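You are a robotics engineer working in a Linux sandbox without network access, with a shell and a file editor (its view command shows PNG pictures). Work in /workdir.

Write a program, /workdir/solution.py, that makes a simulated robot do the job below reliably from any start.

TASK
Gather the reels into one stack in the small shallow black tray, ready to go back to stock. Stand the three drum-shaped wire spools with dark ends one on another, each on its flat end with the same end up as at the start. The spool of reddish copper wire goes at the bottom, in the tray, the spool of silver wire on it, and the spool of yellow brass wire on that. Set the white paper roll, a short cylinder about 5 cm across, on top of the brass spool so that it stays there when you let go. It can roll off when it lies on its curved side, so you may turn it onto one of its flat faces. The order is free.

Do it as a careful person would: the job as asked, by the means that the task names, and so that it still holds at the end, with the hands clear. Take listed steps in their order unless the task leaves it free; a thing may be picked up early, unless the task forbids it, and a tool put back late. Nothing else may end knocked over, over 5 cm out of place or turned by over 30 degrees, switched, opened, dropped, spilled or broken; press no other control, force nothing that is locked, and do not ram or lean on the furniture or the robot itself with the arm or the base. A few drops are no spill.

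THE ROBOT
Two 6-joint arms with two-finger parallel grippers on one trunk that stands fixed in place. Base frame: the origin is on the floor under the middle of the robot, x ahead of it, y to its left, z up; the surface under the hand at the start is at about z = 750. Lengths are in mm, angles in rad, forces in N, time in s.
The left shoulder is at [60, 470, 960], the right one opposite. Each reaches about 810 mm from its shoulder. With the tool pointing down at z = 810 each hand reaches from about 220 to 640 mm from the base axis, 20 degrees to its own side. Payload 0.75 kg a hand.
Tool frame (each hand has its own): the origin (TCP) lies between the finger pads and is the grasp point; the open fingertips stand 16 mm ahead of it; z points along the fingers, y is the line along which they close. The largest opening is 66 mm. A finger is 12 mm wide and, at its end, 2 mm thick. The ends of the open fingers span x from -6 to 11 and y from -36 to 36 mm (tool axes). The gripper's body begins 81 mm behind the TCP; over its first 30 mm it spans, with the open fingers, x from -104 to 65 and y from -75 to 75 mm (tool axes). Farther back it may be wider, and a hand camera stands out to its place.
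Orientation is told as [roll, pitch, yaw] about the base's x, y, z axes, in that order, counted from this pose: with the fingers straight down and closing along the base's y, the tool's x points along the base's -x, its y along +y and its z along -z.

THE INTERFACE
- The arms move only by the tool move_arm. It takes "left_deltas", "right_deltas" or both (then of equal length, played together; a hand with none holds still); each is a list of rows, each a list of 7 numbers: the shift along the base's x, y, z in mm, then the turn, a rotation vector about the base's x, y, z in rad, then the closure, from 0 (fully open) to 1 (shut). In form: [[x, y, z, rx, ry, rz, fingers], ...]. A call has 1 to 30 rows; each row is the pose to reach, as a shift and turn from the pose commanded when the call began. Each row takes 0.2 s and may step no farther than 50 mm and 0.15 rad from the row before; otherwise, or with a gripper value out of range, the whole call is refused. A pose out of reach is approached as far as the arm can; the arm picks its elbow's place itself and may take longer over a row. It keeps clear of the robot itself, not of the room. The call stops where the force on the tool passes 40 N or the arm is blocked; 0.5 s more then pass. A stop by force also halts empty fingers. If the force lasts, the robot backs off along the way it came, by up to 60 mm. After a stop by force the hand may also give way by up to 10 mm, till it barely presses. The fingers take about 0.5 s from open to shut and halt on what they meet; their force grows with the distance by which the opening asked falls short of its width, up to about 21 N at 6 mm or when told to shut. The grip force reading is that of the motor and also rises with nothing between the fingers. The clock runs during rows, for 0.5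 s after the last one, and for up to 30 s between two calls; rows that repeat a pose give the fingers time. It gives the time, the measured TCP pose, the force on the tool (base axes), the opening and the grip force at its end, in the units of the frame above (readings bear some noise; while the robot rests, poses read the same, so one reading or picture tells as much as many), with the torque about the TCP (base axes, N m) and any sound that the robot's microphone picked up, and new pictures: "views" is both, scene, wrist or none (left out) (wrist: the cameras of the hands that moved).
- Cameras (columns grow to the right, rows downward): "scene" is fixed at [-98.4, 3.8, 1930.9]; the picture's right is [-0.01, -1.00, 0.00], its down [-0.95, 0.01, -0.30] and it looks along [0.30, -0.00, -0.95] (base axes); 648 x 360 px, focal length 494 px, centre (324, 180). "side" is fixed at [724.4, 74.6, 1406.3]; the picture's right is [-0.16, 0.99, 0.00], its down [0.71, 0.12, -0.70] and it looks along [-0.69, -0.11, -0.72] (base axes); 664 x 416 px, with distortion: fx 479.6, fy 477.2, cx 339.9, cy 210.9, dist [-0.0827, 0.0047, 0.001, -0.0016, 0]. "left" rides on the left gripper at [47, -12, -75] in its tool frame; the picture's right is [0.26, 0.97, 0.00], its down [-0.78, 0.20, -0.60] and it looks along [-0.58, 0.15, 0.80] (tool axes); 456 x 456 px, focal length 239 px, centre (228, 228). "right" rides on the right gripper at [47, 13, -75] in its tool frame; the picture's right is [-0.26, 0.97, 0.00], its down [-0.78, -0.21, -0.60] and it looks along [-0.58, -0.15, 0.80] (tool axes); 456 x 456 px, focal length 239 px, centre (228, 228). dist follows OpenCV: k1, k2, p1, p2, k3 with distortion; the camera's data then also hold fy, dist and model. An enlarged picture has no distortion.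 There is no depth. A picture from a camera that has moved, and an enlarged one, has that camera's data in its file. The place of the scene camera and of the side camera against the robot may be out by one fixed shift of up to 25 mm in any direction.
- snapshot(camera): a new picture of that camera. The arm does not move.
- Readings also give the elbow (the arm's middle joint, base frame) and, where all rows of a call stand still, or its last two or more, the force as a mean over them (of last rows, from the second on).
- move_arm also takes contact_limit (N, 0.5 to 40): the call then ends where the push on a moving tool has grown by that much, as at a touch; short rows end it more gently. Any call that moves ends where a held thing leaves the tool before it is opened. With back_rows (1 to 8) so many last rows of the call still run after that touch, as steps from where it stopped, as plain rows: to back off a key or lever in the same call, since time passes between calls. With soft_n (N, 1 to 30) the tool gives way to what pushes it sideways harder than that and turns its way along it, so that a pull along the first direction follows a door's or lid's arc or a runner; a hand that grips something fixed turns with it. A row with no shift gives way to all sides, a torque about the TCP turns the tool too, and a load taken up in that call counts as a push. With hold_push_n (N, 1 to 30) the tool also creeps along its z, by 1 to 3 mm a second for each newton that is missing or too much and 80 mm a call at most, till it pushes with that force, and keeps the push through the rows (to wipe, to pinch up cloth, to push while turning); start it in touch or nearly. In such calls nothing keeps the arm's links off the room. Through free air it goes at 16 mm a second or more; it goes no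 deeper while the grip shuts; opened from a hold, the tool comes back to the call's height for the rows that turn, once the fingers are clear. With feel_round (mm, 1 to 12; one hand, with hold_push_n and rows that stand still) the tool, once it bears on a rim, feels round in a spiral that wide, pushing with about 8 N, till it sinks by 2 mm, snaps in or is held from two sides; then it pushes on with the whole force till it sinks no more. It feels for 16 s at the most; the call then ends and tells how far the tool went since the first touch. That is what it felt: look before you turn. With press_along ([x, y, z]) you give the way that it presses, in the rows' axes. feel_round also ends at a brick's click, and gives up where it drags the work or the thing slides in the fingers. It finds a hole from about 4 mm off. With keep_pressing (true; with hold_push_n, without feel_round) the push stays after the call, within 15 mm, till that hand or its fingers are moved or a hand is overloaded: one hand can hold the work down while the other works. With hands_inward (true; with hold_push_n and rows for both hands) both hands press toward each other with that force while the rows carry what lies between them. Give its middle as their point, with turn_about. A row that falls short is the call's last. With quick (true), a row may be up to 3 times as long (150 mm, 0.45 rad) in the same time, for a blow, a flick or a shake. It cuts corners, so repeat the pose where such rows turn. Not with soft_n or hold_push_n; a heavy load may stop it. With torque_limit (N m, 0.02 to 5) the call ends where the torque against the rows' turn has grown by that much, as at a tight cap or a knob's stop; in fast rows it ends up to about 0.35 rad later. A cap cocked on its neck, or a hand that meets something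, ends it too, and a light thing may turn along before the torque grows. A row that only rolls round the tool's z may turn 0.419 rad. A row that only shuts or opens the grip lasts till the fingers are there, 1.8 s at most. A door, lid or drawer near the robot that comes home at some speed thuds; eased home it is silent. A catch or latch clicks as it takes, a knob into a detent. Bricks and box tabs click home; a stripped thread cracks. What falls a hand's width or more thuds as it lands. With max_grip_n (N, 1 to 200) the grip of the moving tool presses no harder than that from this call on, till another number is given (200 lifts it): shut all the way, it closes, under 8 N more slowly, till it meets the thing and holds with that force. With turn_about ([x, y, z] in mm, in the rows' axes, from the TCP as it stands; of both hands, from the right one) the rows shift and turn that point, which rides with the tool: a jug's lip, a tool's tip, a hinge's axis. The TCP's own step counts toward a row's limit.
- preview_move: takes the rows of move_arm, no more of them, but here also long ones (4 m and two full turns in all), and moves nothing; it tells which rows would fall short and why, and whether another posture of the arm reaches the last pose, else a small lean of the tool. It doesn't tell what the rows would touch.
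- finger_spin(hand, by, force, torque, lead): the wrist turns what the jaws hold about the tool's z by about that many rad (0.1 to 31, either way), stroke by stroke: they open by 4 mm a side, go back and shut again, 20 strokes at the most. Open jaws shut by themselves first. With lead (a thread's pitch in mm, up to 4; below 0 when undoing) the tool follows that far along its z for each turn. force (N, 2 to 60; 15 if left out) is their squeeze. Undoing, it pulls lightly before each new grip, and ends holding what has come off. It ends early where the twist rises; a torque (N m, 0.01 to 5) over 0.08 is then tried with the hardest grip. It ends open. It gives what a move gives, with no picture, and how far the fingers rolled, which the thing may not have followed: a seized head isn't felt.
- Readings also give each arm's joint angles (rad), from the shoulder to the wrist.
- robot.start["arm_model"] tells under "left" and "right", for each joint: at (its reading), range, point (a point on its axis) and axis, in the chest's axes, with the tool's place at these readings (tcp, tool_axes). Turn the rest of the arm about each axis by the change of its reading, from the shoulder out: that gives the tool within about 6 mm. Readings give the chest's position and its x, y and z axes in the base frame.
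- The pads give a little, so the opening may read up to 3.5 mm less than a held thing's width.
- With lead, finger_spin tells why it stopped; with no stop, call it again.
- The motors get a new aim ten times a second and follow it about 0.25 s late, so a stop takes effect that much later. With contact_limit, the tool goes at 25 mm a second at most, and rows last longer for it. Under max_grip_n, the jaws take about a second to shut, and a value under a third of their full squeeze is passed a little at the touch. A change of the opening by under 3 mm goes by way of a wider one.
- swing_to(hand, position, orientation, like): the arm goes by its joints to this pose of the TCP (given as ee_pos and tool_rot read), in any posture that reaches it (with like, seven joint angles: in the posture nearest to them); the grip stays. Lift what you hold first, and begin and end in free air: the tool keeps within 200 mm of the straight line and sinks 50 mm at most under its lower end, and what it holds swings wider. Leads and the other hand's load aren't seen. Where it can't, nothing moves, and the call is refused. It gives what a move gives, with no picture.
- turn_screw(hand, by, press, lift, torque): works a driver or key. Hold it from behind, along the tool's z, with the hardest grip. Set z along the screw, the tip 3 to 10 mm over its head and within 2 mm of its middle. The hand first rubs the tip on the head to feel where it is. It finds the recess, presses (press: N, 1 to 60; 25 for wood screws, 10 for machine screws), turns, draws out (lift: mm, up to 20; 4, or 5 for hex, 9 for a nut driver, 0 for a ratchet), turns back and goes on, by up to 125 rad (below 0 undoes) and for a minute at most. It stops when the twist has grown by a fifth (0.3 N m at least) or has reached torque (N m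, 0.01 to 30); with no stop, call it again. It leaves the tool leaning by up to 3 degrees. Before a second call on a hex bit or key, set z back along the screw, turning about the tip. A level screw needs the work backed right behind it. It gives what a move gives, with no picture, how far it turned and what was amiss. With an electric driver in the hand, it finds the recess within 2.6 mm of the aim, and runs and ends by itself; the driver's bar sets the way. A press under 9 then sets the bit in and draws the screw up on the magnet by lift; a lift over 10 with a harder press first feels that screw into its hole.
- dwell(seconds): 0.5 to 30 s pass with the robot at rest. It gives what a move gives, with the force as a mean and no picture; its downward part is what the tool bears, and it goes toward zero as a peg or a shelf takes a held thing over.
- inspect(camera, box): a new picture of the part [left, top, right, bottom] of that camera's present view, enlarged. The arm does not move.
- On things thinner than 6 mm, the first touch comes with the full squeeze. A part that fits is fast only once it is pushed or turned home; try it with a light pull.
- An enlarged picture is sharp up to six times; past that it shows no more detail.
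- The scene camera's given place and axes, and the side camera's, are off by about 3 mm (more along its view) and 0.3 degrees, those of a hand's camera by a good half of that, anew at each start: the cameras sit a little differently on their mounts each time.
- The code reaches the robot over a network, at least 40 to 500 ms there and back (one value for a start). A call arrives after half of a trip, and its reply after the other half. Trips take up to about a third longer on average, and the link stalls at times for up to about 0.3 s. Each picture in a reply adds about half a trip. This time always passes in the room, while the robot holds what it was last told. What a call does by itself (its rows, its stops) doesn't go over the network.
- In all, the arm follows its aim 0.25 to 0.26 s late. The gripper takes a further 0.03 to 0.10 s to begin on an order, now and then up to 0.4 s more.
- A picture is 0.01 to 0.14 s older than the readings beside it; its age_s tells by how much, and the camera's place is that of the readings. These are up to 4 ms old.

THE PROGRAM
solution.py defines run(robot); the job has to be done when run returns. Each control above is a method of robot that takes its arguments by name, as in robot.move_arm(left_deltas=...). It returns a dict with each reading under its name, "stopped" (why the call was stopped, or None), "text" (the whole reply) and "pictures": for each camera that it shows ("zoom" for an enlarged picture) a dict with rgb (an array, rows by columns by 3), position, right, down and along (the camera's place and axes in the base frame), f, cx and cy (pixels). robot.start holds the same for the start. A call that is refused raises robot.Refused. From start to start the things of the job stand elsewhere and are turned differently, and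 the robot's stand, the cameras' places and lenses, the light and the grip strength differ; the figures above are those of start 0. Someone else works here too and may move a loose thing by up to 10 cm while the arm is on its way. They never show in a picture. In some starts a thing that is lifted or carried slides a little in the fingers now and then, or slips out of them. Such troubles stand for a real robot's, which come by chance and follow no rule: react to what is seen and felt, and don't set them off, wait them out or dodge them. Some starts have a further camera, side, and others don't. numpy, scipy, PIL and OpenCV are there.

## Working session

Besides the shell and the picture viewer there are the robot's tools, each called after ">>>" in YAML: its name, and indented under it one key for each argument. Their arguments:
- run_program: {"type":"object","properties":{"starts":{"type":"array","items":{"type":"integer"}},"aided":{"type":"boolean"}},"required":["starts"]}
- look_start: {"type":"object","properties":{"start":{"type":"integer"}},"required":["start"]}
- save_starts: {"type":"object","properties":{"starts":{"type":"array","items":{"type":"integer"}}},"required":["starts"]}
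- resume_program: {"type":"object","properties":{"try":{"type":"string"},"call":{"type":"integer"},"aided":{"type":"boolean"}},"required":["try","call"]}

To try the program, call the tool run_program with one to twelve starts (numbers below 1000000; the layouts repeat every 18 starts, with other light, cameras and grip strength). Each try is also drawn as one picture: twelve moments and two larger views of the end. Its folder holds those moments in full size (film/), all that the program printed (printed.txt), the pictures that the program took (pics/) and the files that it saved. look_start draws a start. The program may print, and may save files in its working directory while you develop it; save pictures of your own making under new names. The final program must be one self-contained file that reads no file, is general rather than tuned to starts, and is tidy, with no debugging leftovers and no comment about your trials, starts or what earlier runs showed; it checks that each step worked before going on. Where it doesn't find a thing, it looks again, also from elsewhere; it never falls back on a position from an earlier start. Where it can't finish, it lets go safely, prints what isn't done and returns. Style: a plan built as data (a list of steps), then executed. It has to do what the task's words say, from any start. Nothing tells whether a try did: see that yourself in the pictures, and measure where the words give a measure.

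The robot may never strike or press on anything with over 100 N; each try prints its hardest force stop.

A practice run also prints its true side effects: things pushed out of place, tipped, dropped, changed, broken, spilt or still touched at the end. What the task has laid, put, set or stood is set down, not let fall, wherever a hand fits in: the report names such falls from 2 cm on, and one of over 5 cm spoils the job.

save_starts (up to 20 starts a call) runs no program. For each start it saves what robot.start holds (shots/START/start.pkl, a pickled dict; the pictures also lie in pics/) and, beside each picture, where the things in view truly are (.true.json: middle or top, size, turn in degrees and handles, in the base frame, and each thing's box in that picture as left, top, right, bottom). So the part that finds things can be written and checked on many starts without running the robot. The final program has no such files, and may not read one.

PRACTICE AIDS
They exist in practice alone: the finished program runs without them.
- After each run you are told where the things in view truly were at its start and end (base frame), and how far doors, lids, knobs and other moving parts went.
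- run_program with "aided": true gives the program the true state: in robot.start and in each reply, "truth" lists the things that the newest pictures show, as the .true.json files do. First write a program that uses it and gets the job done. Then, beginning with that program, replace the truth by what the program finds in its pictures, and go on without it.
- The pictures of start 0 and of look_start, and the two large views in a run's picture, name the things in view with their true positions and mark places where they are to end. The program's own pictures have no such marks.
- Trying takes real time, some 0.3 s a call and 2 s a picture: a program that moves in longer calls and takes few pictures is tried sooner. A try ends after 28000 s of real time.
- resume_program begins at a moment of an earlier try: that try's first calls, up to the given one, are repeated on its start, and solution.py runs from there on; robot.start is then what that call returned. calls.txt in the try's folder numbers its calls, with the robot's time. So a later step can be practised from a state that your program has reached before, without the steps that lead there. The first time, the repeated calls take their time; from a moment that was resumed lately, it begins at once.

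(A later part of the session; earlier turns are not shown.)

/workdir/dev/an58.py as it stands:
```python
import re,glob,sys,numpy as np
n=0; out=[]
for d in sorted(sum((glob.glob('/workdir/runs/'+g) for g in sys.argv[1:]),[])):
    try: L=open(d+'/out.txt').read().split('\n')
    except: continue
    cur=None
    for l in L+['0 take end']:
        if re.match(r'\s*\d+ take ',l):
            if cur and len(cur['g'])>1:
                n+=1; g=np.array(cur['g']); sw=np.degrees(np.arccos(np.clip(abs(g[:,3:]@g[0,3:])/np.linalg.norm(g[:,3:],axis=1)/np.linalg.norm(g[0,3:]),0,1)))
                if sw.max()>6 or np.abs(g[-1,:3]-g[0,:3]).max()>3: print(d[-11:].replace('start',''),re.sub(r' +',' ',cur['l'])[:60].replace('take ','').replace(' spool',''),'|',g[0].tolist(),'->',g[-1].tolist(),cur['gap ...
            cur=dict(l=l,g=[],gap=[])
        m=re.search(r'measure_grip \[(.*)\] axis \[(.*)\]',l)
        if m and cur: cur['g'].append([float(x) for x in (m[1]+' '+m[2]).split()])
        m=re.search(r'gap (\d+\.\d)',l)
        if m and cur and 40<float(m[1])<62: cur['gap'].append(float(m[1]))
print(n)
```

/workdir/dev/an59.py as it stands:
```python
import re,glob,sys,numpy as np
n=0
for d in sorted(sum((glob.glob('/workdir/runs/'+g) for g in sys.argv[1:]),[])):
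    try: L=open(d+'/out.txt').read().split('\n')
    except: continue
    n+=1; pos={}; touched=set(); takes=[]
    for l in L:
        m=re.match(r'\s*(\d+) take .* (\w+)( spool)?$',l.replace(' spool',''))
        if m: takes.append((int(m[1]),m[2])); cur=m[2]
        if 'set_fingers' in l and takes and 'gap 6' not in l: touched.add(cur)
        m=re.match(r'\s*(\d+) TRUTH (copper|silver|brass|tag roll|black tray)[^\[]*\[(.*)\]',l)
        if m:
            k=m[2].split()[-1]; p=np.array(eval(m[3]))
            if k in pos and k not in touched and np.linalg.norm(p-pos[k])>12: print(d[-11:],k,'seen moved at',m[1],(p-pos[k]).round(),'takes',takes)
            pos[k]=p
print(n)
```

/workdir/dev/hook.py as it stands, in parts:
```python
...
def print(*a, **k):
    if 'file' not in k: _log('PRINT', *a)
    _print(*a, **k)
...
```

>>> run_program:
  starts: [57,58,59,60,61,62,63,64,65,66]
  aided: true

```text
start 57: the program ran to its end; ended at 246 s after 137 calls; force stops 0; side effects: none; picture: runs/018_start57/film.png
truly, at the start (base frame, mm): copper wire spool middle [245.0, 130.0, 763.0], turned 153.0 degrees; black tray top [388.0, -59.0, 754.0], turned 102.0 degrees; silver wire spool middle [218.0, -99.0, 763.0], turned 102.0 degrees; brass wire spool middle [371.0, 215.0, 763.0], turned -154.0 degrees; tag roll middle [287.0, -323.0, 775.0], turned 22.0 degrees; black tray middle [388.0, -59.0, 758.0], turned 102.0 degrees; malachite wrapped pendant middle [470.0, 265.0, 754.0], turned -90.0 degrees; bench scale tare button middle [499.0, -145.0, 769.0], slid to -0.0 (shut 0.0, open 2.0); coin middle [472.0, 38.0, 751.0], turned -90.0 degrees; box lid middle [545.0, 315.0, 797.0], turned -90.0 degrees; coin middle [498.0, 15.0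, 751.0], turned -20.0 degrees; coin middle [526.0, 42.0, 751.0], turned 50.0 degrees; gift box middle [545.0, 315.0, 773.0], turned -90.0 degrees; rose quartz wrapped pendant middle [470.0, 380.0, 754.0], turned -90.0 degrees; rubber stamp middle [585.0, 55.0, 789.0], turned 0.0 degrees; garnet wrapped pendant middle [476.0, 409.0, 754.0], turned -90.0 degrees
truly, at the end (base frame, mm): copper wire spool middle [389.0, -58.0, 767.0], turned 46.0 degrees; black tray top [388.0, -59.0, 754.0], turned 102.0 degrees; silver wire spool middle [390.0, -58.0, 793.0], turned 46.0 degrees; brass wire spool middle [389.0, -59.0, 819.0], turned 151.0 degrees; tag roll middle [389.0, -58.0, 852.0], turned -62.0 degrees; cash box key middle [491.0, -359.0, 796.0], turned to 0.0 degrees (shut 0.0, open 90.0); rose quartz wrapped pendant middle [470.0, 380.0, 754.0], turned -90.0 degrees; garnet wrapped pendant middle [476.0, 409.0, 754.0], turned -90.0 degrees; lid of the cash box middle [562.0, -355.0, 828.0], turned to -0.0 degrees (shut 0.0, open 100.0); water jug middle [560.0, 465.0, 822.0], turned 110.0 degrees; turquoise wrapped pendant middle [472.0, 528.0, 754.0], turned -90.0 degrees; malachite wrapped pendant middle [470.0, 265.0, 754.0], turned -90.0 degrees; box lid middle [545.0, 315.0, 797.0], turned -90.0 degrees; gift box middle [545.0, 315.0, 773.0], turned -90.0 degrees; cash box middle [558.0, -355.0, 777.0], turned -90.0 degrees; jewellery brush middle [490.0, 610.0, 767.0], turned -90.0 degrees
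truly, parts that move: bench scale tare button slides from 0 (shut) to 2 (open) mm: -0 at the start, -0 to -0 on the way, -0 at the end; lid of the cash box turns from 0 (shut) to 100 (open) degrees: -0 at the start, -0 to -0 on the way, -0 at the end; cash box key turns from 0 (shut) to 90 (open) degrees: 0 at the start, 0 to 0 on the way, 0 at the end; turntable switch turns from -12 (shut) to 12 (open) degrees: -12 at the start, -12 to -12 on the way, -12 at the end
While trying to stand the silver spool on the copper spool: the silver spool is not where it was.
The stack stands in the tray.

start 58: the program ran to its end; ended at 266 s after 132 calls; force stops 0; side effects: none; picture: runs/018_start58/film.png
truly, at the start (base frame, mm): copper wire spool middle [387.0, 120.0, 763.0], turned 129.0 degrees; black tray top [505.0, 59.0, 754.0], turned 87.0 degrees; silver wire spool middle [343.0, -59.0, 763.0], turned 73.0 degrees; brass wire spool middle [433.0, 285.0, 763.0], turned 52.0 degrees; tag roll middle [475.0, -215.0, 775.0], turned -41.0 degrees; malachite wrapped pendant middle [570.0, 365.0, 754.0], turned -90.0 degrees; black tray middle [505.0, 59.0, 758.0], turned 87.0 degrees; box lid middle [645.0, 415.0, 797.0], turned -90.0 degrees; bench scale tare button middle [599.0, -45.0, 769.0], slid to -0.0 (shut 0.0, open 2.0); rose quartz wrapped pendant middle [570.0, 480.0, 754.0], turned -90.0 degrees; gift box middle [645.0, 415.0, 773.0], turned -90.0 degrees; cash box key middle [591.0, -259.0, 796.0], turned to 0.0 degrees (shut 0.0, open 90.0); coin middle [572.0, 138.0, 751.0], turned -90.0 degrees; water jug middle [660.0, 565.0, 822.0], turned 110.0 degrees; coin middle [626.0, 142.0, 751.0], turned 50.0 degrees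; coin middle [598.0, 115.0, 751.0], turned -20.0 degrees
truly, at the end (base frame, mm): copper wire spool middle [506.0, 58.0, 767.0], turned 116.0 degrees; black tray top [505.0, 59.0, 754.0], turned 87.0 degrees; silver wire spool middle [507.0, 58.0, 793.0], turned 92.0 degrees; brass wire spool middle [507.0, 56.0, 819.0], turned 16.0 degrees; tag roll middle [508.0, 55.0, 852.0], turned 161.0 degrees; malachite wrapped pendant middle [570.0, 365.0, 754.0], turned -90.0 degrees; rose quartz wrapped pendant middle [570.0, 480.0, 754.0], turned -90.0 degrees; cash box key middle [591.0, -259.0, 796.0], turned to 0.0 degrees (shut 0.0, open 90.0); box lid middle [645.0, 415.0, 797.0], turned -90.0 degrees; gift box middle [645.0, 415.0, 773.0], turned -90.0 degrees; lid of the cash box middle [662.0, -255.0, 828.0], turned to -0.0 degrees (shut 0.0, open 100.0); turquoise wrapped pendant middle [572.0, 627.0, 754.0], turned -90.0 degrees; water jug middle [660.0, 565.0, 822.0], turned 110.0 degrees
truly, parts that move: bench scale tare button slides from 0 (shut) to 2 (open) mm: -0 at the start, -0 to -0 on the way, -0 at the end; cash box key turns from 0 (shut) to 90 (open) degrees: 0 at the start, 0 to 0 on the way, 0 at the end; lid of the cash box turns from 0 (shut) to 100 (open) degrees: -0 at the start, -0 to -0 on the way, -0 at the end; turntable switch turns from -12 (shut) to 12 (open) degrees: -12 at the start, -12 to -12 on the way, -12 at the end
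While trying to stand the brass spool on the silver spool: the brass spool is not where it was.
The stack stands in the tray.

start 59: the program ran to its end; ended at 275 s after 136 calls; force stops 0; side effects: none; picture: runs/018_start59/film.png
truly, at the start (base frame, mm): copper wire spool middle [337.0, -15.0, 763.0], turned -55.0 degrees; black tray top [454.0, -120.0, 754.0], turned 92.0 degrees; silver wire spool middle [313.0, -156.0, 763.0], turned 63.0 degrees; brass wire spool middle [372.0, 96.0, 763.0], turned 24.0 degrees; tag roll middle [455.0, -296.0, 775.0], turned -69.0 degrees; malachite wrapped pendant middle [520.0, 215.0, 754.0], turned -90.0 degrees; coin middle [522.0, -12.0, 751.0], turned -90.0 degrees; black tray middle [454.0, -120.0, 758.0], turned 92.0 degrees; coin middle [548.0, -35.0, 751.0], turned -20.0 degrees; coin middle [576.0, -8.0, 751.0], turned 50.0 degrees; box lid middle [595.0, 265.0, 797.0], turned -90.0 degrees; rubber stamp middle [635.0, 5.0, 789.0], turned 0.0 degrees; bench scale tare button middle [549.0, -195.0, 769.0], slid to -0.0 (shut 0.0, open 2.0); gift box middle [595.0, 265.0, 773.0], turned -90.0 degrees; rose quartz wrapped pendant middle [520.0, 330.0, 754.0], turned -90.0 degrees; order card middle [655.0, 115.0, 751.0], turned -90.0 degrees
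truly, at the end (base frame, mm): copper wire spool middle [455.0, -120.0, 767.0], turned -130.0 degrees; black tray top [454.0, -120.0, 754.0], turned 93.0 degrees; silver wire spool middle [454.0, -120.0, 793.0], turned 37.0 degrees; brass wire spool middle [456.0, -118.0, 819.0], turned -30.0 degrees; tag roll middle [455.0, -117.0, 852.0], turned -41.0 degrees; cash box key middle [541.0, -409.0, 796.0], turned to 0.0 degrees (shut 0.0, open 90.0); garnet wrapped pendant middle [526.0, 359.0, 754.0], turned -90.0 degrees; rose quartz wrapped pendant middle [520.0, 330.0, 754.0], turned -90.0 degrees; turquoise wrapped pendant middle [522.0, 477.0, 754.0], turned -90.0 degrees; water jug middle [610.0, 415.0, 822.0], turned 110.0 degrees; lid of the cash box middle [612.0, -405.0, 828.0], turned to -0.0 degrees (shut 0.0, open 100.0); jewellery brush middle [540.0, 560.0, 767.0], turned -90.0 degrees; malachite wrapped pendant middle [520.0, 215.0, 754.0], turned -90.0 degrees; box lid middle [595.0, 265.0, 797.0], turned -90.0 degrees; cash box middle [608.0, -405.0, 777.0], turned -90.0 degrees; gift box middle [595.0, 265.0, 773.0], turned -90.0 degrees
truly, parts that move: bench scale tare button slides from 0 (shut) to 2 (open) mm: -0 at the start, -0 to -0 on the way, -0 at the end; lid of the cash box turns from 0 (shut) to 100 (open) degrees: -0 at the start, -0 to -0 on the way, -0 at the end; cash box key turns from 0 (shut) to 90 (open) degrees: 0 at the start, 0 to 0 on the way, 0 at the end; turntable switch turns from -12 (shut) to 12 (open) degrees: -12 at the start, -12 to -12 on the way, -12 at the end
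While trying to stand the copper spool on the tray: the copper spool is not where it was.
The stack stands in the tray.

start 60: the program ran to its end; ended at 231 s after 124 calls; force stops 0; side effects: none; picture: runs/018_start60/film.png
truly, at the start (base frame, mm): copper wire spool middle [306.0, 214.0, 763.0], turned 35.0 degrees; black tray top [425.0, 24.0, 754.0], turned 152.0 degrees; silver wire spool middle [285.0, -37.0, 763.0], turned -174.0 degrees; brass wire spool middle [406.0, 237.0, 763.0], turned 163.0 degrees; tag roll middle [473.0, -113.0, 775.0], turned -107.0 degrees; black tray middle [425.0, 24.0, 758.0], turned 152.0 degrees; malachite wrapped pendant middle [520.0, 315.0, 754.0], turned -90.0 degrees; box lid middle [595.0, 365.0, 797.0], turned -90.0 degrees; rose quartz wrapped pendant middle [520.0, 430.0, 754.0], turned -90.0 degrees; bench scale tare button middle [549.0, -95.0, 769.0], slid to -0.0 (shut 0.0, open 2.0); garnet wrapped pendant middle [526.0, 459.0, 754.0], turned -90.0 degrees; gift box middle [595.0, 365.0, 773.0], turned -90.0 degrees; water jug middle [610.0, 515.0, 822.0], turned 110.0 degrees; coin middle [522.0, 88.0, 751.0], turned -90.0 degrees; coin middle [548.0, 65.0, 751.0], turned -20.0 degrees; cash box key middle [541.0, -309.0, 796.0], turned to 0.0 degrees (shut 0.0, open 90.0)
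truly, at the end (base frame, mm): copper wire spool middle [425.0, 23.0, 767.0], turned 48.0 degrees; black tray top [425.0, 24.0, 754.0], turned 152.0 degrees; silver wire spool middle [427.0, 20.0, 793.0], turned -141.0 degrees; brass wire spool middle [428.0, 19.0, 819.0], turned 111.0 degrees; tag roll middle [429.0, 20.0, 852.0], turned -36.0 degrees; cash box key middle [541.0, -309.0, 796.0], turned to 0.0 degrees (shut 0.0, open 90.0); rose quartz wrapped pendant middle [520.0, 430.0, 754.0], turned -90.0 degrees; garnet wrapped pendant middle [526.0, 459.0, 754.0], turned -90.0 degrees; malachite wrapped pendant middle [520.0, 315.0, 754.0], turned -90.0 degrees; lid of the cash box middle [612.0, -305.0, 828.0], turned to -0.0 degrees (shut 0.0, open 100.0); box lid middle [595.0, 365.0, 797.0], turned -90.0 degrees; water jug middle [610.0, 515.0, 822.0], turned 110.0 degrees; gift box middle [595.0, 365.0, 773.0], turned -90.0 degrees; cash box middle [608.0, -305.0, 777.0], turned -90.0 degrees; jewellery brush middle [540.0, 660.0, 767.0], turned -90.0 degrees
truly, parts that move: bench scale tare button slides from 0 (shut) to 2 (open) mm: -0 at the start, -0 to -0 on the way, -0 at the end; cash box key turns from 0 (shut) to 90 (open) degrees: 0 at the start, 0 to 0 on the way, 0 at the end; lid of the cash box turns from 0 (shut) to 100 (open) degrees: -0 at the start, -0 to -0 on the way, -0 at the end; turntable switch turns from -12 (shut) to 12 (open) degrees: -12 at the start, -12 to -12 on the way, -12 at the end
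The stack stands in the tray.

start 61: the program ran to its end; ended at 243 s after 132 calls; force stops 0; side effects: none; picture: runs/018_start61/film.png
truly, at the start (base frame, mm): copper wire spool middle [248.0, 127.0, 763.0], turned -31.0 degrees; black tray top [376.0, 86.0, 754.0], turned 115.0 degrees; silver wire spool middle [227.0, -81.0, 763.0], turned 53.0 degrees; brass wire spool middle [357.0, 235.0, 763.0], turned -158.0 degrees; tag roll middle [424.0, -48.0, 775.0], turned -122.0 degrees; box lid middle [545.0, 365.0, 797.0], turned -90.0 degrees; malachite wrapped pendant middle [470.0, 315.0, 754.0], turned -90.0 degrees; black tray middle [376.0, 86.0, 758.0], turned 115.0 degrees; gift box middle [545.0, 365.0, 773.0], turned -90.0 degrees; rose quartz wrapped pendant middle [470.0, 430.0, 754.0], turned -90.0 degrees; water jug middle [560.0, 515.0, 822.0], turned 110.0 degrees; garnet wrapped pendant middle [476.0, 459.0, 754.0], turned -90.0 degrees; bench scale tare button middle [499.0, -95.0, 769.0], slid to -0.0 (shut 0.0, open 2.0); coin middle [472.0, 88.0, 751.0], turned -90.0 degrees; coin middle [498.0, 65.0, 751.0], turned -20.0 degrees; print key of the tag printer middle [710.0, 347.0, 831.0], slid to -0.0 (shut 0.0, open 2.0)
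truly, at the end (base frame, mm): copper wire spool middle [377.0, 84.0, 767.0], turned -158.0 degrees; black tray top [376.0, 86.0, 754.0], turned 115.0 degrees; silver wire spool middle [378.0, 86.0, 793.0], turned -40.0 degrees; brass wire spool middle [380.0, 84.0, 819.0], turned -170.0 degrees; tag roll middle [380.0, 85.0, 852.0], turned 66.0 degrees; cash box key middle [491.0, -309.0, 796.0], turned to 0.0 degrees (shut 0.0, open 90.0); rose quartz wrapped pendant middle [470.0, 430.0, 754.0], turned -90.0 degrees; garnet wrapped pendant middle [476.0, 459.0, 754.0], turned -90.0 degrees; malachite wrapped pendant middle [470.0, 315.0, 754.0], turned -90.0 degrees; box lid middle [545.0, 365.0, 797.0], turned -90.0 degrees; lid of the cash box middle [562.0, -305.0, 828.0], turned to -0.0 degrees (shut 0.0, open 100.0); water jug middle [560.0, 515.0, 822.0], turned 110.0 degrees; gift box middle [545.0, 365.0, 773.0], turned -90.0 degrees; turquoise wrapped pendant middle [472.0, 578.0, 754.0], turned -90.0 degrees; cash box middle [558.0, -305.0, 777.0], turned -90.0 degrees; jewellery brush middle [490.0, 660.0, 767.0], turned -90.0 degrees
truly, parts that move: bench scale tare button slides from 0 (shut) to 2 (open) mm: -0 at the start, -0 to -0 on the way, -0 at the end; print key of the tag printer slides from 0 (shut) to 2 (open) mm: -0 at the start, -0 to -0 on the way, -0 at the end; cash box key turns from 0 (shut) to 90 (open) degrees: 0 at the start, 0 to 0 on the way, 0 at the end; lid of the cash box turns from 0 (shut) to 100 (open) degrees: -0 at the start, -0 to -0 on the way, -0 at the end; turntable switch turns from -12 (shut) to 12 (open) degrees: -12 at the start, -12 to -12 on the way, -12 at the end
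The stack stands in the tray.

start 62: the program ran to its end; ended at 276 s after 154 calls; force stops 0; side effects: none; picture: runs/018_start62/film.png
truly, at the start (base frame, mm): copper wire spool middle [252.0, 92.0, 763.0], turned -125.0 degrees; black tray top [378.0, -16.0, 754.0], turned -107.0 degrees; silver wire spool middle [241.0, -140.0, 763.0], turned 63.0 degrees; brass wire spool middle [340.0, 110.0, 763.0], turned -90.0 degrees; tag roll middle [386.0, -252.0, 775.0], turned -173.0 degrees; malachite wrapped pendant middle [470.0, 215.0, 754.0], turned -90.0 degrees; box lid middle [545.0, 265.0, 797.0], turned -90.0 degrees; black tray middle [378.0, -16.0, 758.0], turned -107.0 degrees; gift box middle [545.0, 265.0, 773.0], turned -90.0 degrees; coin middle [472.0, -12.0, 751.0], turned -90.0 degrees; rose quartz wrapped pendant middle [470.0, 330.0, 754.0], turned -90.0 degrees; coin middle [526.0, -8.0, 751.0], turned 50.0 degrees; coin middle [498.0, -35.0, 751.0], turned -20.0 degrees; rubber stamp middle [585.0, 5.0, 789.0], turned 0.0 degrees; order card middle [605.0, 115.0, 751.0], turned -90.0 degrees; garnet wrapped pendant middle [476.0, 359.0, 754.0], turned -90.0 degrees
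truly, at the end (base frame, mm): copper wire spool middle [378.0, -16.0, 767.0], turned 133.0 degrees; black tray top [378.0, -16.0, 754.0], turned -107.0 degrees; silver wire spool middle [379.0, -14.0, 793.0], turned -80.0 degrees; brass wire spool middle [379.0, -14.0, 819.0], turned -78.0 degrees; tag roll middle [379.0, -13.0, 852.0], turned -107.0 degrees; cash box key middle [491.0, -409.0, 796.0], turned to 0.0 degrees (shut 0.0, open 90.0); garnet wrapped pendant middle [476.0, 359.0, 754.0], turned -90.0 degrees; turquoise wrapped pendant middle [472.0, 477.0, 754.0], turned -90.0 degrees; rose quartz wrapped pendant middle [470.0, 330.0, 754.0], turned -90.0 degrees; lid of the cash box middle [562.0, -405.0, 828.0], turned to -0.0 degrees (shut 0.0, open 100.0); water jug middle [560.0, 415.0, 822.0], turned 110.0 degrees; jewellery brush middle [490.0, 560.0, 767.0], turned -90.0 degrees; box lid middle [545.0, 265.0, 797.0], turned -90.0 degrees; cash box middle [558.0, -405.0, 777.0], turned -90.0 degrees; malachite wrapped pendant middle [470.0, 215.0, 754.0], turned -90.0 degrees; bench scale tare button middle [499.0, -195.0, 769.0], slid to -0.0 (shut 0.0, open 2.0)
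truly, parts that move: bench scale tare button slides from 0 (shut) to 2 (open) mm: -0 at the start, -0 to -0 on the way, -0 at the end; cash box key turns from 0 (shut) to 90 (open) degrees: 0 at the start, 0 to 0 on the way, 0 at the end; lid of the cash box turns from 0 (shut) to 100 (open) degrees: -0 at the start, -0 to -0 on the way, -0 at the end; turntable switch turns from -12 (shut) to 12 (open) degrees: -12 at the start, -12 to -12 on the way, -12 at the end
While trying to stand the brass spool on the silver spool: the brass spool is not where it was.
While trying to stand the roll on the brass spool: the roll is not where it was.
The stack stands in the tray.

start 63: the program ran to its end; ended at 240 s after 131 calls; force stops 0; side effects: none; picture: runs/018_start63/film.png
truly, at the start (base frame, mm): copper wire spool middle [233.0, 89.0, 763.0], turned 2.0 degrees; black tray top [391.0, 33.0, 754.0], turned -73.0 degrees; silver wire spool middle [222.0, -124.0, 763.0], turned -41.0 degrees; brass wire spool middle [294.0, 175.0, 763.0], turned 152.0 degrees; tag roll middle [235.0, -262.0, 775.0], turned -31.0 degrees; malachite wrapped pendant middle [470.0, 215.0, 754.0], turned -90.0 degrees; black tray middle [391.0, 33.0, 758.0], turned -73.0 degrees; box lid middle [545.0, 265.0, 797.0], turned -90.0 degrees; gift box middle [545.0, 265.0, 773.0], turned -90.0 degrees; coin middle [472.0, -12.0, 751.0], turned -90.0 degrees; rose quartz wrapped pendant middle [470.0, 330.0, 754.0], turned -90.0 degrees; coin middle [526.0, -8.0, 751.0], turned 50.0 degrees; garnet wrapped pendant middle [476.0, 359.0, 754.0], turned -90.0 degrees; order card middle [605.0, 115.0, 751.0], turned -90.0 degrees; coin middle [498.0, -35.0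, 751.0], turned -20.0 degrees; rubber stamp middle [585.0, 5.0, 789.0], turned 0.0 degrees
truly, at the end (base frame, mm): copper wire spool middle [392.0, 32.0, 767.0], turned -172.0 degrees; black tray top [391.0, 33.0, 754.0], turned -73.0 degrees; silver wire spool middle [391.0, 32.0, 793.0], turned -133.0 degrees; brass wire spool middle [390.0, 32.0, 819.0], turned 151.0 degrees; tag roll middle [390.0, 33.0, 852.0], turned 116.0 degrees; cash box key middle [491.0, -409.0, 796.0], turned to 0.0 degrees (shut 0.0, open 90.0); garnet wrapped pendant middle [476.0, 359.0, 754.0], turned -90.0 degrees; rose quartz wrapped pendant middle [470.0, 330.0, 754.0], turned -90.0 degrees; turquoise wrapped pendant middle [472.0, 477.0, 754.0], turned -90.0 degrees; lid of the cash box middle [562.0, -405.0, 828.0], turned to -0.0 degrees (shut 0.0, open 100.0); water jug middle [560.0, 415.0, 822.0], turned 110.0 degrees; jewellery brush middle [490.0, 560.0, 767.0], turned -90.0 degrees; box lid middle [545.0, 265.0, 797.0], turned -90.0 degrees; malachite wrapped pendant middle [470.0, 215.0, 754.0], turned -90.0 degrees; cash box middle [558.0, -405.0, 777.0], turned -90.0 degrees; gift box middle [545.0, 265.0, 773.0], turned -90.0 degrees
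truly, parts that move: bench scale tare button slides from 0 (shut) to 2 (open) mm: -0 at the start, -0 to -0 on the way, -0 at the end; lid of the cash box turns from 0 (shut) to 100 (open) degrees: -0 at the start, -0 to -0 on the way, -0 at the end; turntable switch turns from -12 (shut) to 12 (open) degrees: -12 at the start, -12 to -12 on the way, -12 at the end; cash box key turns from 0 (shut) to 90 (open) degrees: 0 at the start, 0 to 0 on the way, 0 at the end
The stack stands in the tray.

start 64: the program ran to its end; ended at 239 s after 124 calls; force stops 0; side effects: none; picture: runs/018_start64/film.png
truly, at the start (base frame, mm): copper wire spool middle [324.0, 27.0, 763.0], turned -179.0 degrees; black tray top [448.0, -20.0, 754.0], turned -73.0 degrees; silver wire spool middle [352.0, -226.0, 763.0], turned -157.0 degrees; brass wire spool middle [408.0, 133.0, 763.0], turned 171.0 degrees; tag roll middle [463.0, -216.0, 775.0], turned 96.0 degrees; black tray middle [448.0, -20.0, 758.0], turned -73.0 degrees; bench scale tare button middle [549.0, -145.0, 769.0], slid to -0.0 (shut 0.0, open 2.0); coin middle [522.0, 38.0, 751.0], turned -90.0 degrees; cash box key middle [541.0, -359.0, 796.0], turned to 0.0 degrees (shut 0.0, open 90.0); coin middle [548.0, 15.0, 751.0], turned -20.0 degrees; lid of the cash box middle [612.0, -355.0, 828.0], turned to -0.0 degrees (shut 0.0, open 100.0); bench scale middle [635.0, -90.0, 759.0], turned -90.0 degrees; coin middle [576.0, 42.0, 751.0], turned 50.0 degrees; malachite wrapped pendant middle [520.0, 265.0, 754.0], turned -90.0 degrees
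truly, at the end (base frame, mm): copper wire spool middle [449.0, -19.0, 767.0], turned 169.0 degrees; black tray top [448.0, -20.0, 754.0], turned -73.0 degrees; silver wire spool middle [450.0, -19.0, 793.0], turned -96.0 degrees; brass wire spool middle [451.0, -21.0, 819.0], turned 129.0 degrees; tag roll middle [451.0, -21.0, 852.0], turned 28.0 degrees; cash box key middle [541.0, -359.0, 796.0], turned to 0.0 degrees (shut 0.0, open 90.0); rose quartz wrapped pendant middle [520.0, 380.0, 754.0], turned -90.0 degrees; garnet wrapped pendant middle [526.0, 409.0, 754.0], turned -90.0 degrees; lid of the cash box middle [612.0, -355.0, 828.0], turned to -0.0 degrees (shut 0.0, open 100.0); turquoise wrapped pendant middle [522.0, 527.0, 754.0], turned -90.0 degrees; malachite wrapped pendant middle [520.0, 265.0, 754.0], turned -90.0 degrees; water jug middle [610.0, 465.0, 822.0], turned 110.0 degrees; box lid middle [595.0, 315.0, 797.0], turned -90.0 degrees; gift box middle [595.0, 315.0, 773.0], turned -90.0 degrees; cash box middle [608.0, -355.0, 777.0], turned -90.0 degrees; jewellery brush middle [540.0, 610.0, 767.0], turned -90.0 degrees
truly, parts that move: bench scale tare button slides from 0 (shut) to 2 (open) mm: -0 at the start, -0 to -0 on the way, -0 at the end; cash box key turns from 0 (shut) to 90 (open) degrees: 0 at the start, 0 to 0 on the way, 0 at the end; lid of the cash box turns from 0 (shut) to 100 (open) degrees: -0 at the start, -0 to -0 on the way, -0 at the end; turntable switch turns from -12 (shut) to 12 (open) degrees: -12 at the start, -12 to -12 on the way, -12 at the end
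The stack stands in the tray.

start 65: the program ran to its end; ended at 214 s after 123 calls; force stops 0; side effects: none; picture: runs/018_start65/film.png
truly, at the start (base frame, mm): copper wire spool middle [287.0, 97.0, 763.0], turned 16.0 degrees; black tray top [456.0, 26.0, 754.0], turned -79.0 degrees; silver wire spool middle [386.0, -111.0, 763.0], turned -152.0 degrees; brass wire spool middle [411.0, 225.0, 763.0], turned 90.0 degrees; tag roll middle [465.0, -302.0, 775.0], turned -154.0 degrees; malachite wrapped pendant middle [520.0, 265.0, 754.0], turned -90.0 degrees; black tray middle [456.0, 26.0, 758.0], turned -79.0 degrees; coin middle [522.0, 38.0, 751.0], turned -90.0 degrees; box lid middle [595.0, 315.0, 797.0], turned -90.0 degrees; bench scale tare button middle [549.0, -145.0, 769.0], slid to -0.0 (shut 0.0, open 2.0); rose quartz wrapped pendant middle [520.0, 380.0, 754.0], turned -90.0 degrees; gift box middle [595.0, 315.0, 773.0], turned -90.0 degrees; coin middle [548.0, 15.0, 751.0], turned -20.0 degrees; coin middle [576.0, 42.0, 751.0], turned 50.0 degrees; garnet wrapped pendant middle [526.0, 409.0, 754.0], turned -90.0 degrees; rubber stamp middle [635.0, 55.0, 789.0], turned 0.0 degrees
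truly, at the end (base frame, mm): copper wire spool middle [457.0, 26.0, 767.0], turned 27.0 degrees; black tray top [456.0, 26.0, 754.0], turned -79.0 degrees; silver wire spool middle [458.0, 26.0, 793.0], turned -114.0 degrees; brass wire spool middle [457.0, 25.0, 819.0], turned 43.0 degrees; tag roll middle [458.0, 26.0, 852.0], turned 135.0 degrees; cash box key middle [541.0, -359.0, 796.0], turned to 0.0 degrees (shut 0.0, open 90.0); rose quartz wrapped pendant middle [520.0, 380.0, 754.0], turned -90.0 degrees; garnet wrapped pendant middle [526.0, 409.0, 754.0], turned -90.0 degrees; lid of the cash box middle [612.0, -355.0, 828.0], turned to -0.0 degrees (shut 0.0, open 100.0); turquoise wrapped pendant middle [522.0, 527.0, 754.0], turned -90.0 degrees; malachite wrapped pendant middle [520.0, 265.0, 754.0], turned -90.0 degrees; water jug middle [610.0, 465.0, 822.0], turned 110.0 degrees; box lid middle [595.0, 315.0, 797.0], turned -90.0 degrees; cash box middle [608.0, -355.0, 777.0], turned -90.0 degrees; gift box middle [595.0, 315.0, 773.0], turned -90.0 degrees; jewellery brush middle [540.0, 610.0, 767.0], turned -90.0 degrees
truly, parts that move: bench scale tare button slides from 0 (shut) to 2 (open) mm: -0 at the start, -0 to -0 on the way, -0 at the end; cash box key turns from 0 (shut) to 90 (open) degrees: 0 at the start, 0 to 0 on the way, 0 at the end; lid of the cash box turns from 0 (shut) to 100 (open) degrees: -0 at the start, -0 to -0 on the way, -0 at the end; turntable switch turns from -12 (shut) to 12 (open) degrees: -12 at the start, -12 to -12 on the way, -12 at the end
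The stack stands in the tray.

start 66: the program ran to its end; ended at 294 s after 139 calls; force stops 0; side effects: none; picture: runs/018_start66/film.png
truly, at the start (base frame, mm): copper wire spool middle [343.0, 11.0, 763.0], turned -105.0 degrees; black tray top [437.0, -63.0, 754.0], turned -90.0 degrees; silver wire spool middle [298.0, -119.0, 763.0], turned 11.0 degrees; brass wire spool middle [379.0, 205.0, 763.0], turned -142.0 degrees; tag roll middle [419.0, -206.0, 775.0], turned -71.0 degrees; malachite wrapped pendant middle [520.0, 215.0, 754.0], turned -90.0 degrees; box lid middle [595.0, 265.0, 797.0], turned -90.0 degrees; rose quartz wrapped pendant middle [520.0, 330.0, 754.0], turned -90.0 degrees; gift box middle [595.0, 265.0, 773.0], turned -90.0 degrees; garnet wrapped pendant middle [526.0, 359.0, 754.0], turned -90.0 degrees; black tray middle [437.0, -63.0, 758.0], turned -90.0 degrees; coin middle [522.0, -12.0, 751.0], turned -90.0 degrees; water jug middle [610.0, 415.0, 822.0], turned 110.0 degrees; bench scale tare button middle [549.0, -195.0, 769.0], slid to -0.0 (shut 0.0, open 2.0); coin middle [576.0, -8.0, 751.0], turned 50.0 degrees; coin middle [548.0, -35.0, 751.0], turned -20.0 degrees
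truly, at the end (base frame, mm): copper wire spool middle [439.0, -61.0, 767.0], turned -154.0 degrees; black tray top [437.0, -63.0, 754.0], turned -90.0 degrees; silver wire spool middle [439.0, -61.0, 793.0], turned -15.0 degrees; brass wire spool middle [439.0, -64.0, 819.0], turned 168.0 degrees; tag roll middle [441.0, -65.0, 852.0], turned 73.0 degrees; cash box key middle [541.0, -409.0, 796.0], turned to 0.0 degrees (shut 0.0, open 90.0); garnet wrapped pendant middle [526.0, 359.0, 754.0], turned -90.0 degrees; rose quartz wrapped pendant middle [520.0, 330.0, 754.0], turned -90.0 degrees; turquoise wrapped pendant middle [522.0, 478.0, 754.0], turned -90.0 degrees; lid of the cash box middle [612.0, -405.0, 828.0], turned to -0.0 degrees (shut 0.0, open 100.0); water jug middle [610.0, 415.0, 822.0], turned 110.0 degrees; jewellery brush middle [540.0, 560.0, 767.0], turned -90.0 degrees; malachite wrapped pendant middle [520.0, 215.0, 754.0], turned -90.0 degrees; cash box middle [608.0, -405.0, 777.0], turned -90.0 degrees; box lid middle [595.0, 265.0, 797.0], turned -90.0 degrees; bench scale tare button middle [549.0, -195.0, 769.0], slid to -0.0 (shut 0.0, open 2.0)
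truly, parts that move: bench scale tare button slides from 0 (shut) to 2 (open) mm: -0 at the start, -0 to -0 on the way, -0 at the end; lid of the cash box turns from 0 (shut) to 100 (open) degrees: -0 at the start, -0 to -0 on the way, -0 at the end; turntable switch turns from -12 (shut) to 12 (open) degrees: -12 at the start, -12 to -12 on the way, -12 at the end; cash box key turns from 0 (shut) to 90 (open) degrees: 0 at the start, 0 to 0 on the way, 0 at the end
While trying to stand the copper spool on the tray: the copper spool is not where it was.
The stack stands in the tray.
```

```bash
cd /workdir; python3 dev/an59.py '018*'; python3 dev/an58.py '018*'; cat > dev/an61.py <<'E'
import re,glob,sys,numpy as np
R=[]
for d in sorted(sum((glob.glob('/workdir/runs/'+g) for g in sys.argv[1:]),[])):
    prev=''
    for l in open(d+'/out.txt'):
        m=re.match(r'\s*(\d+)\s+chi (\w+) (\S+) xy (\S+) sup (\S+)',l)
        if m: R.append((float(m[3]),float(m[4]),float(m[5]),d[-2:],m[2],re.sub(' +',' ',prev.strip())))
        prev=l
a=np.array([r[:3] for r in R]); print(len(R)); print(np.percentile(a,[50,90,99,100],axis=0).round(1))
for r in sorted(R,key=lambda r:-r[0])[:10]: print(*r)
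print(np.percentile(a[a[:,2]<.6][:,:2],[50,90,99,100],axis=0).round(1))
E
python3 dev/an61.py '018*'
```

```text
018_start57 silver seen moved at 101 [ 60. -51.   0.] takes [(48, 'copper'), (94, 'silver')]
018_start58 brass seen moved at 137 [28.  2.  0.] takes [(46, 'copper'), (87, 'silver'), (127, 'brass')]
018_start58 brass seen moved at 137 [44.  2.  0.] takes [(46, 'copper'), (87, 'silver'), (127, 'brass')]
018_start59 copper seen moved at 52 [-53.  71.   0.] takes [(44, 'copper')]
018_start62 roll seen moved at 208 [-68.  -6.   0.] takes [(37, 'copper'), (79, 'silver'), (130, 'brass'), (151, 'brass'), (194, 'roll')]
018_start66 copper seen moved at 52 [33. 74.  0.] takes [(43, 'copper')]
10
018_64  80 right yaw -0.50 tilt 0.45 tip 0.0 silver | [7.3, 0.2, 7.7, -0.44, -0.0, -0.9] -> [8.3, 0.3, 13.3, -0.12, 0.0, -0.99] 56.1 57.4 at 1
018_64  182 right yaw 0.00 tilt -0.25 tip 1.6 roll | [8.1, 0.2, 0.6, -0.97, 0.0, -0.25] -> [6.5, 0.1, 4.0, -1.0, -0.0, 0.0] 47.5 48.5 at 1
40
392
[[0.1 0.  0.8]
 [0.7 0.2 0.9]
 [2.7 1.  1. ]
 [8.9 1.9 1. ]]
8.9 0.0 0.82 62 bras 151 v040 fit_resting Spool sup 0.82 seen 1.00 d [-0.8 1.6 3.1] [3.2 -5.4 0.0] sd [10.0 10.0 6.0]
4.9 0.2 0.48 58 silv 184 v051 measure Spool sup 0.48 seen 0.59 d [-0.8 -0.1 -2.8] [0.1 0.2 -0.0] sd [1.0 0.8 1.2]
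3.2 1.9 0.85 60 copp 55 v012 measure Spool sup 0.85 seen 0.74 d [21.5 -3.6 2.5] [0.5 1.7 3.6] sd [15.6 11.0 4.8]
3.1 1.0 0.76 62 bras 159 v042 measure Spool sup 0.76 seen 0.99 d [-1.7 -1.1 -0.6] [0.9 -2.0 0.2] sd [2.2 2.0 2.3]
2.7 0.0 0.9 66 roll 24 v006 fit_resting Roll sup 0.90 seen 1.00 d [-3.3 -1.0 4.1] [3.1 1.0 1.6] sd [10.0 10.0 6.0]
2.5 0.0 0.78 62 silv 27 v007 fit_resting Spool sup 0.78 seen 0.99 d [-0.9 -2.0 4.3] [2.2 1.9 -0.3] sd [10.0 10.0 6.0]
2.3 0.2 0.77 61 silv 102 v028 measure Spool sup 0.77 seen 1.00 d [0.6 0.6 -0.7] [0.1 2.2 -3.4] sd [1.9 1.8 1.9]
2.3 1.6 0.88 66 bras 178 v041 measure Spool sup 0.88 seen 0.66 d [-9.1 15.4 0.7] [0.7 1.1 5.1] sd [11.6 14.7 9.2]
2.2 0.6 0.8 62 bras 156 v041 measure Spool sup 0.80 seen 0.73 d [-2.4 2.8 -2.9] [1.5 -2.6 1.8] sd [9.7 6.6 4.4]
2.1 0.3 0.49 66 silv 210 v052 measure Spool sup 0.49 seen 0.59 d [-0.7 0.5 -0.8] [1.3 2.1 0.0] sd [0.9 0.8 1.2]
[[0.1 0. ]
 [0.5 0.2]
 [3.7 0.4]
 [4.9 0.5]]
```

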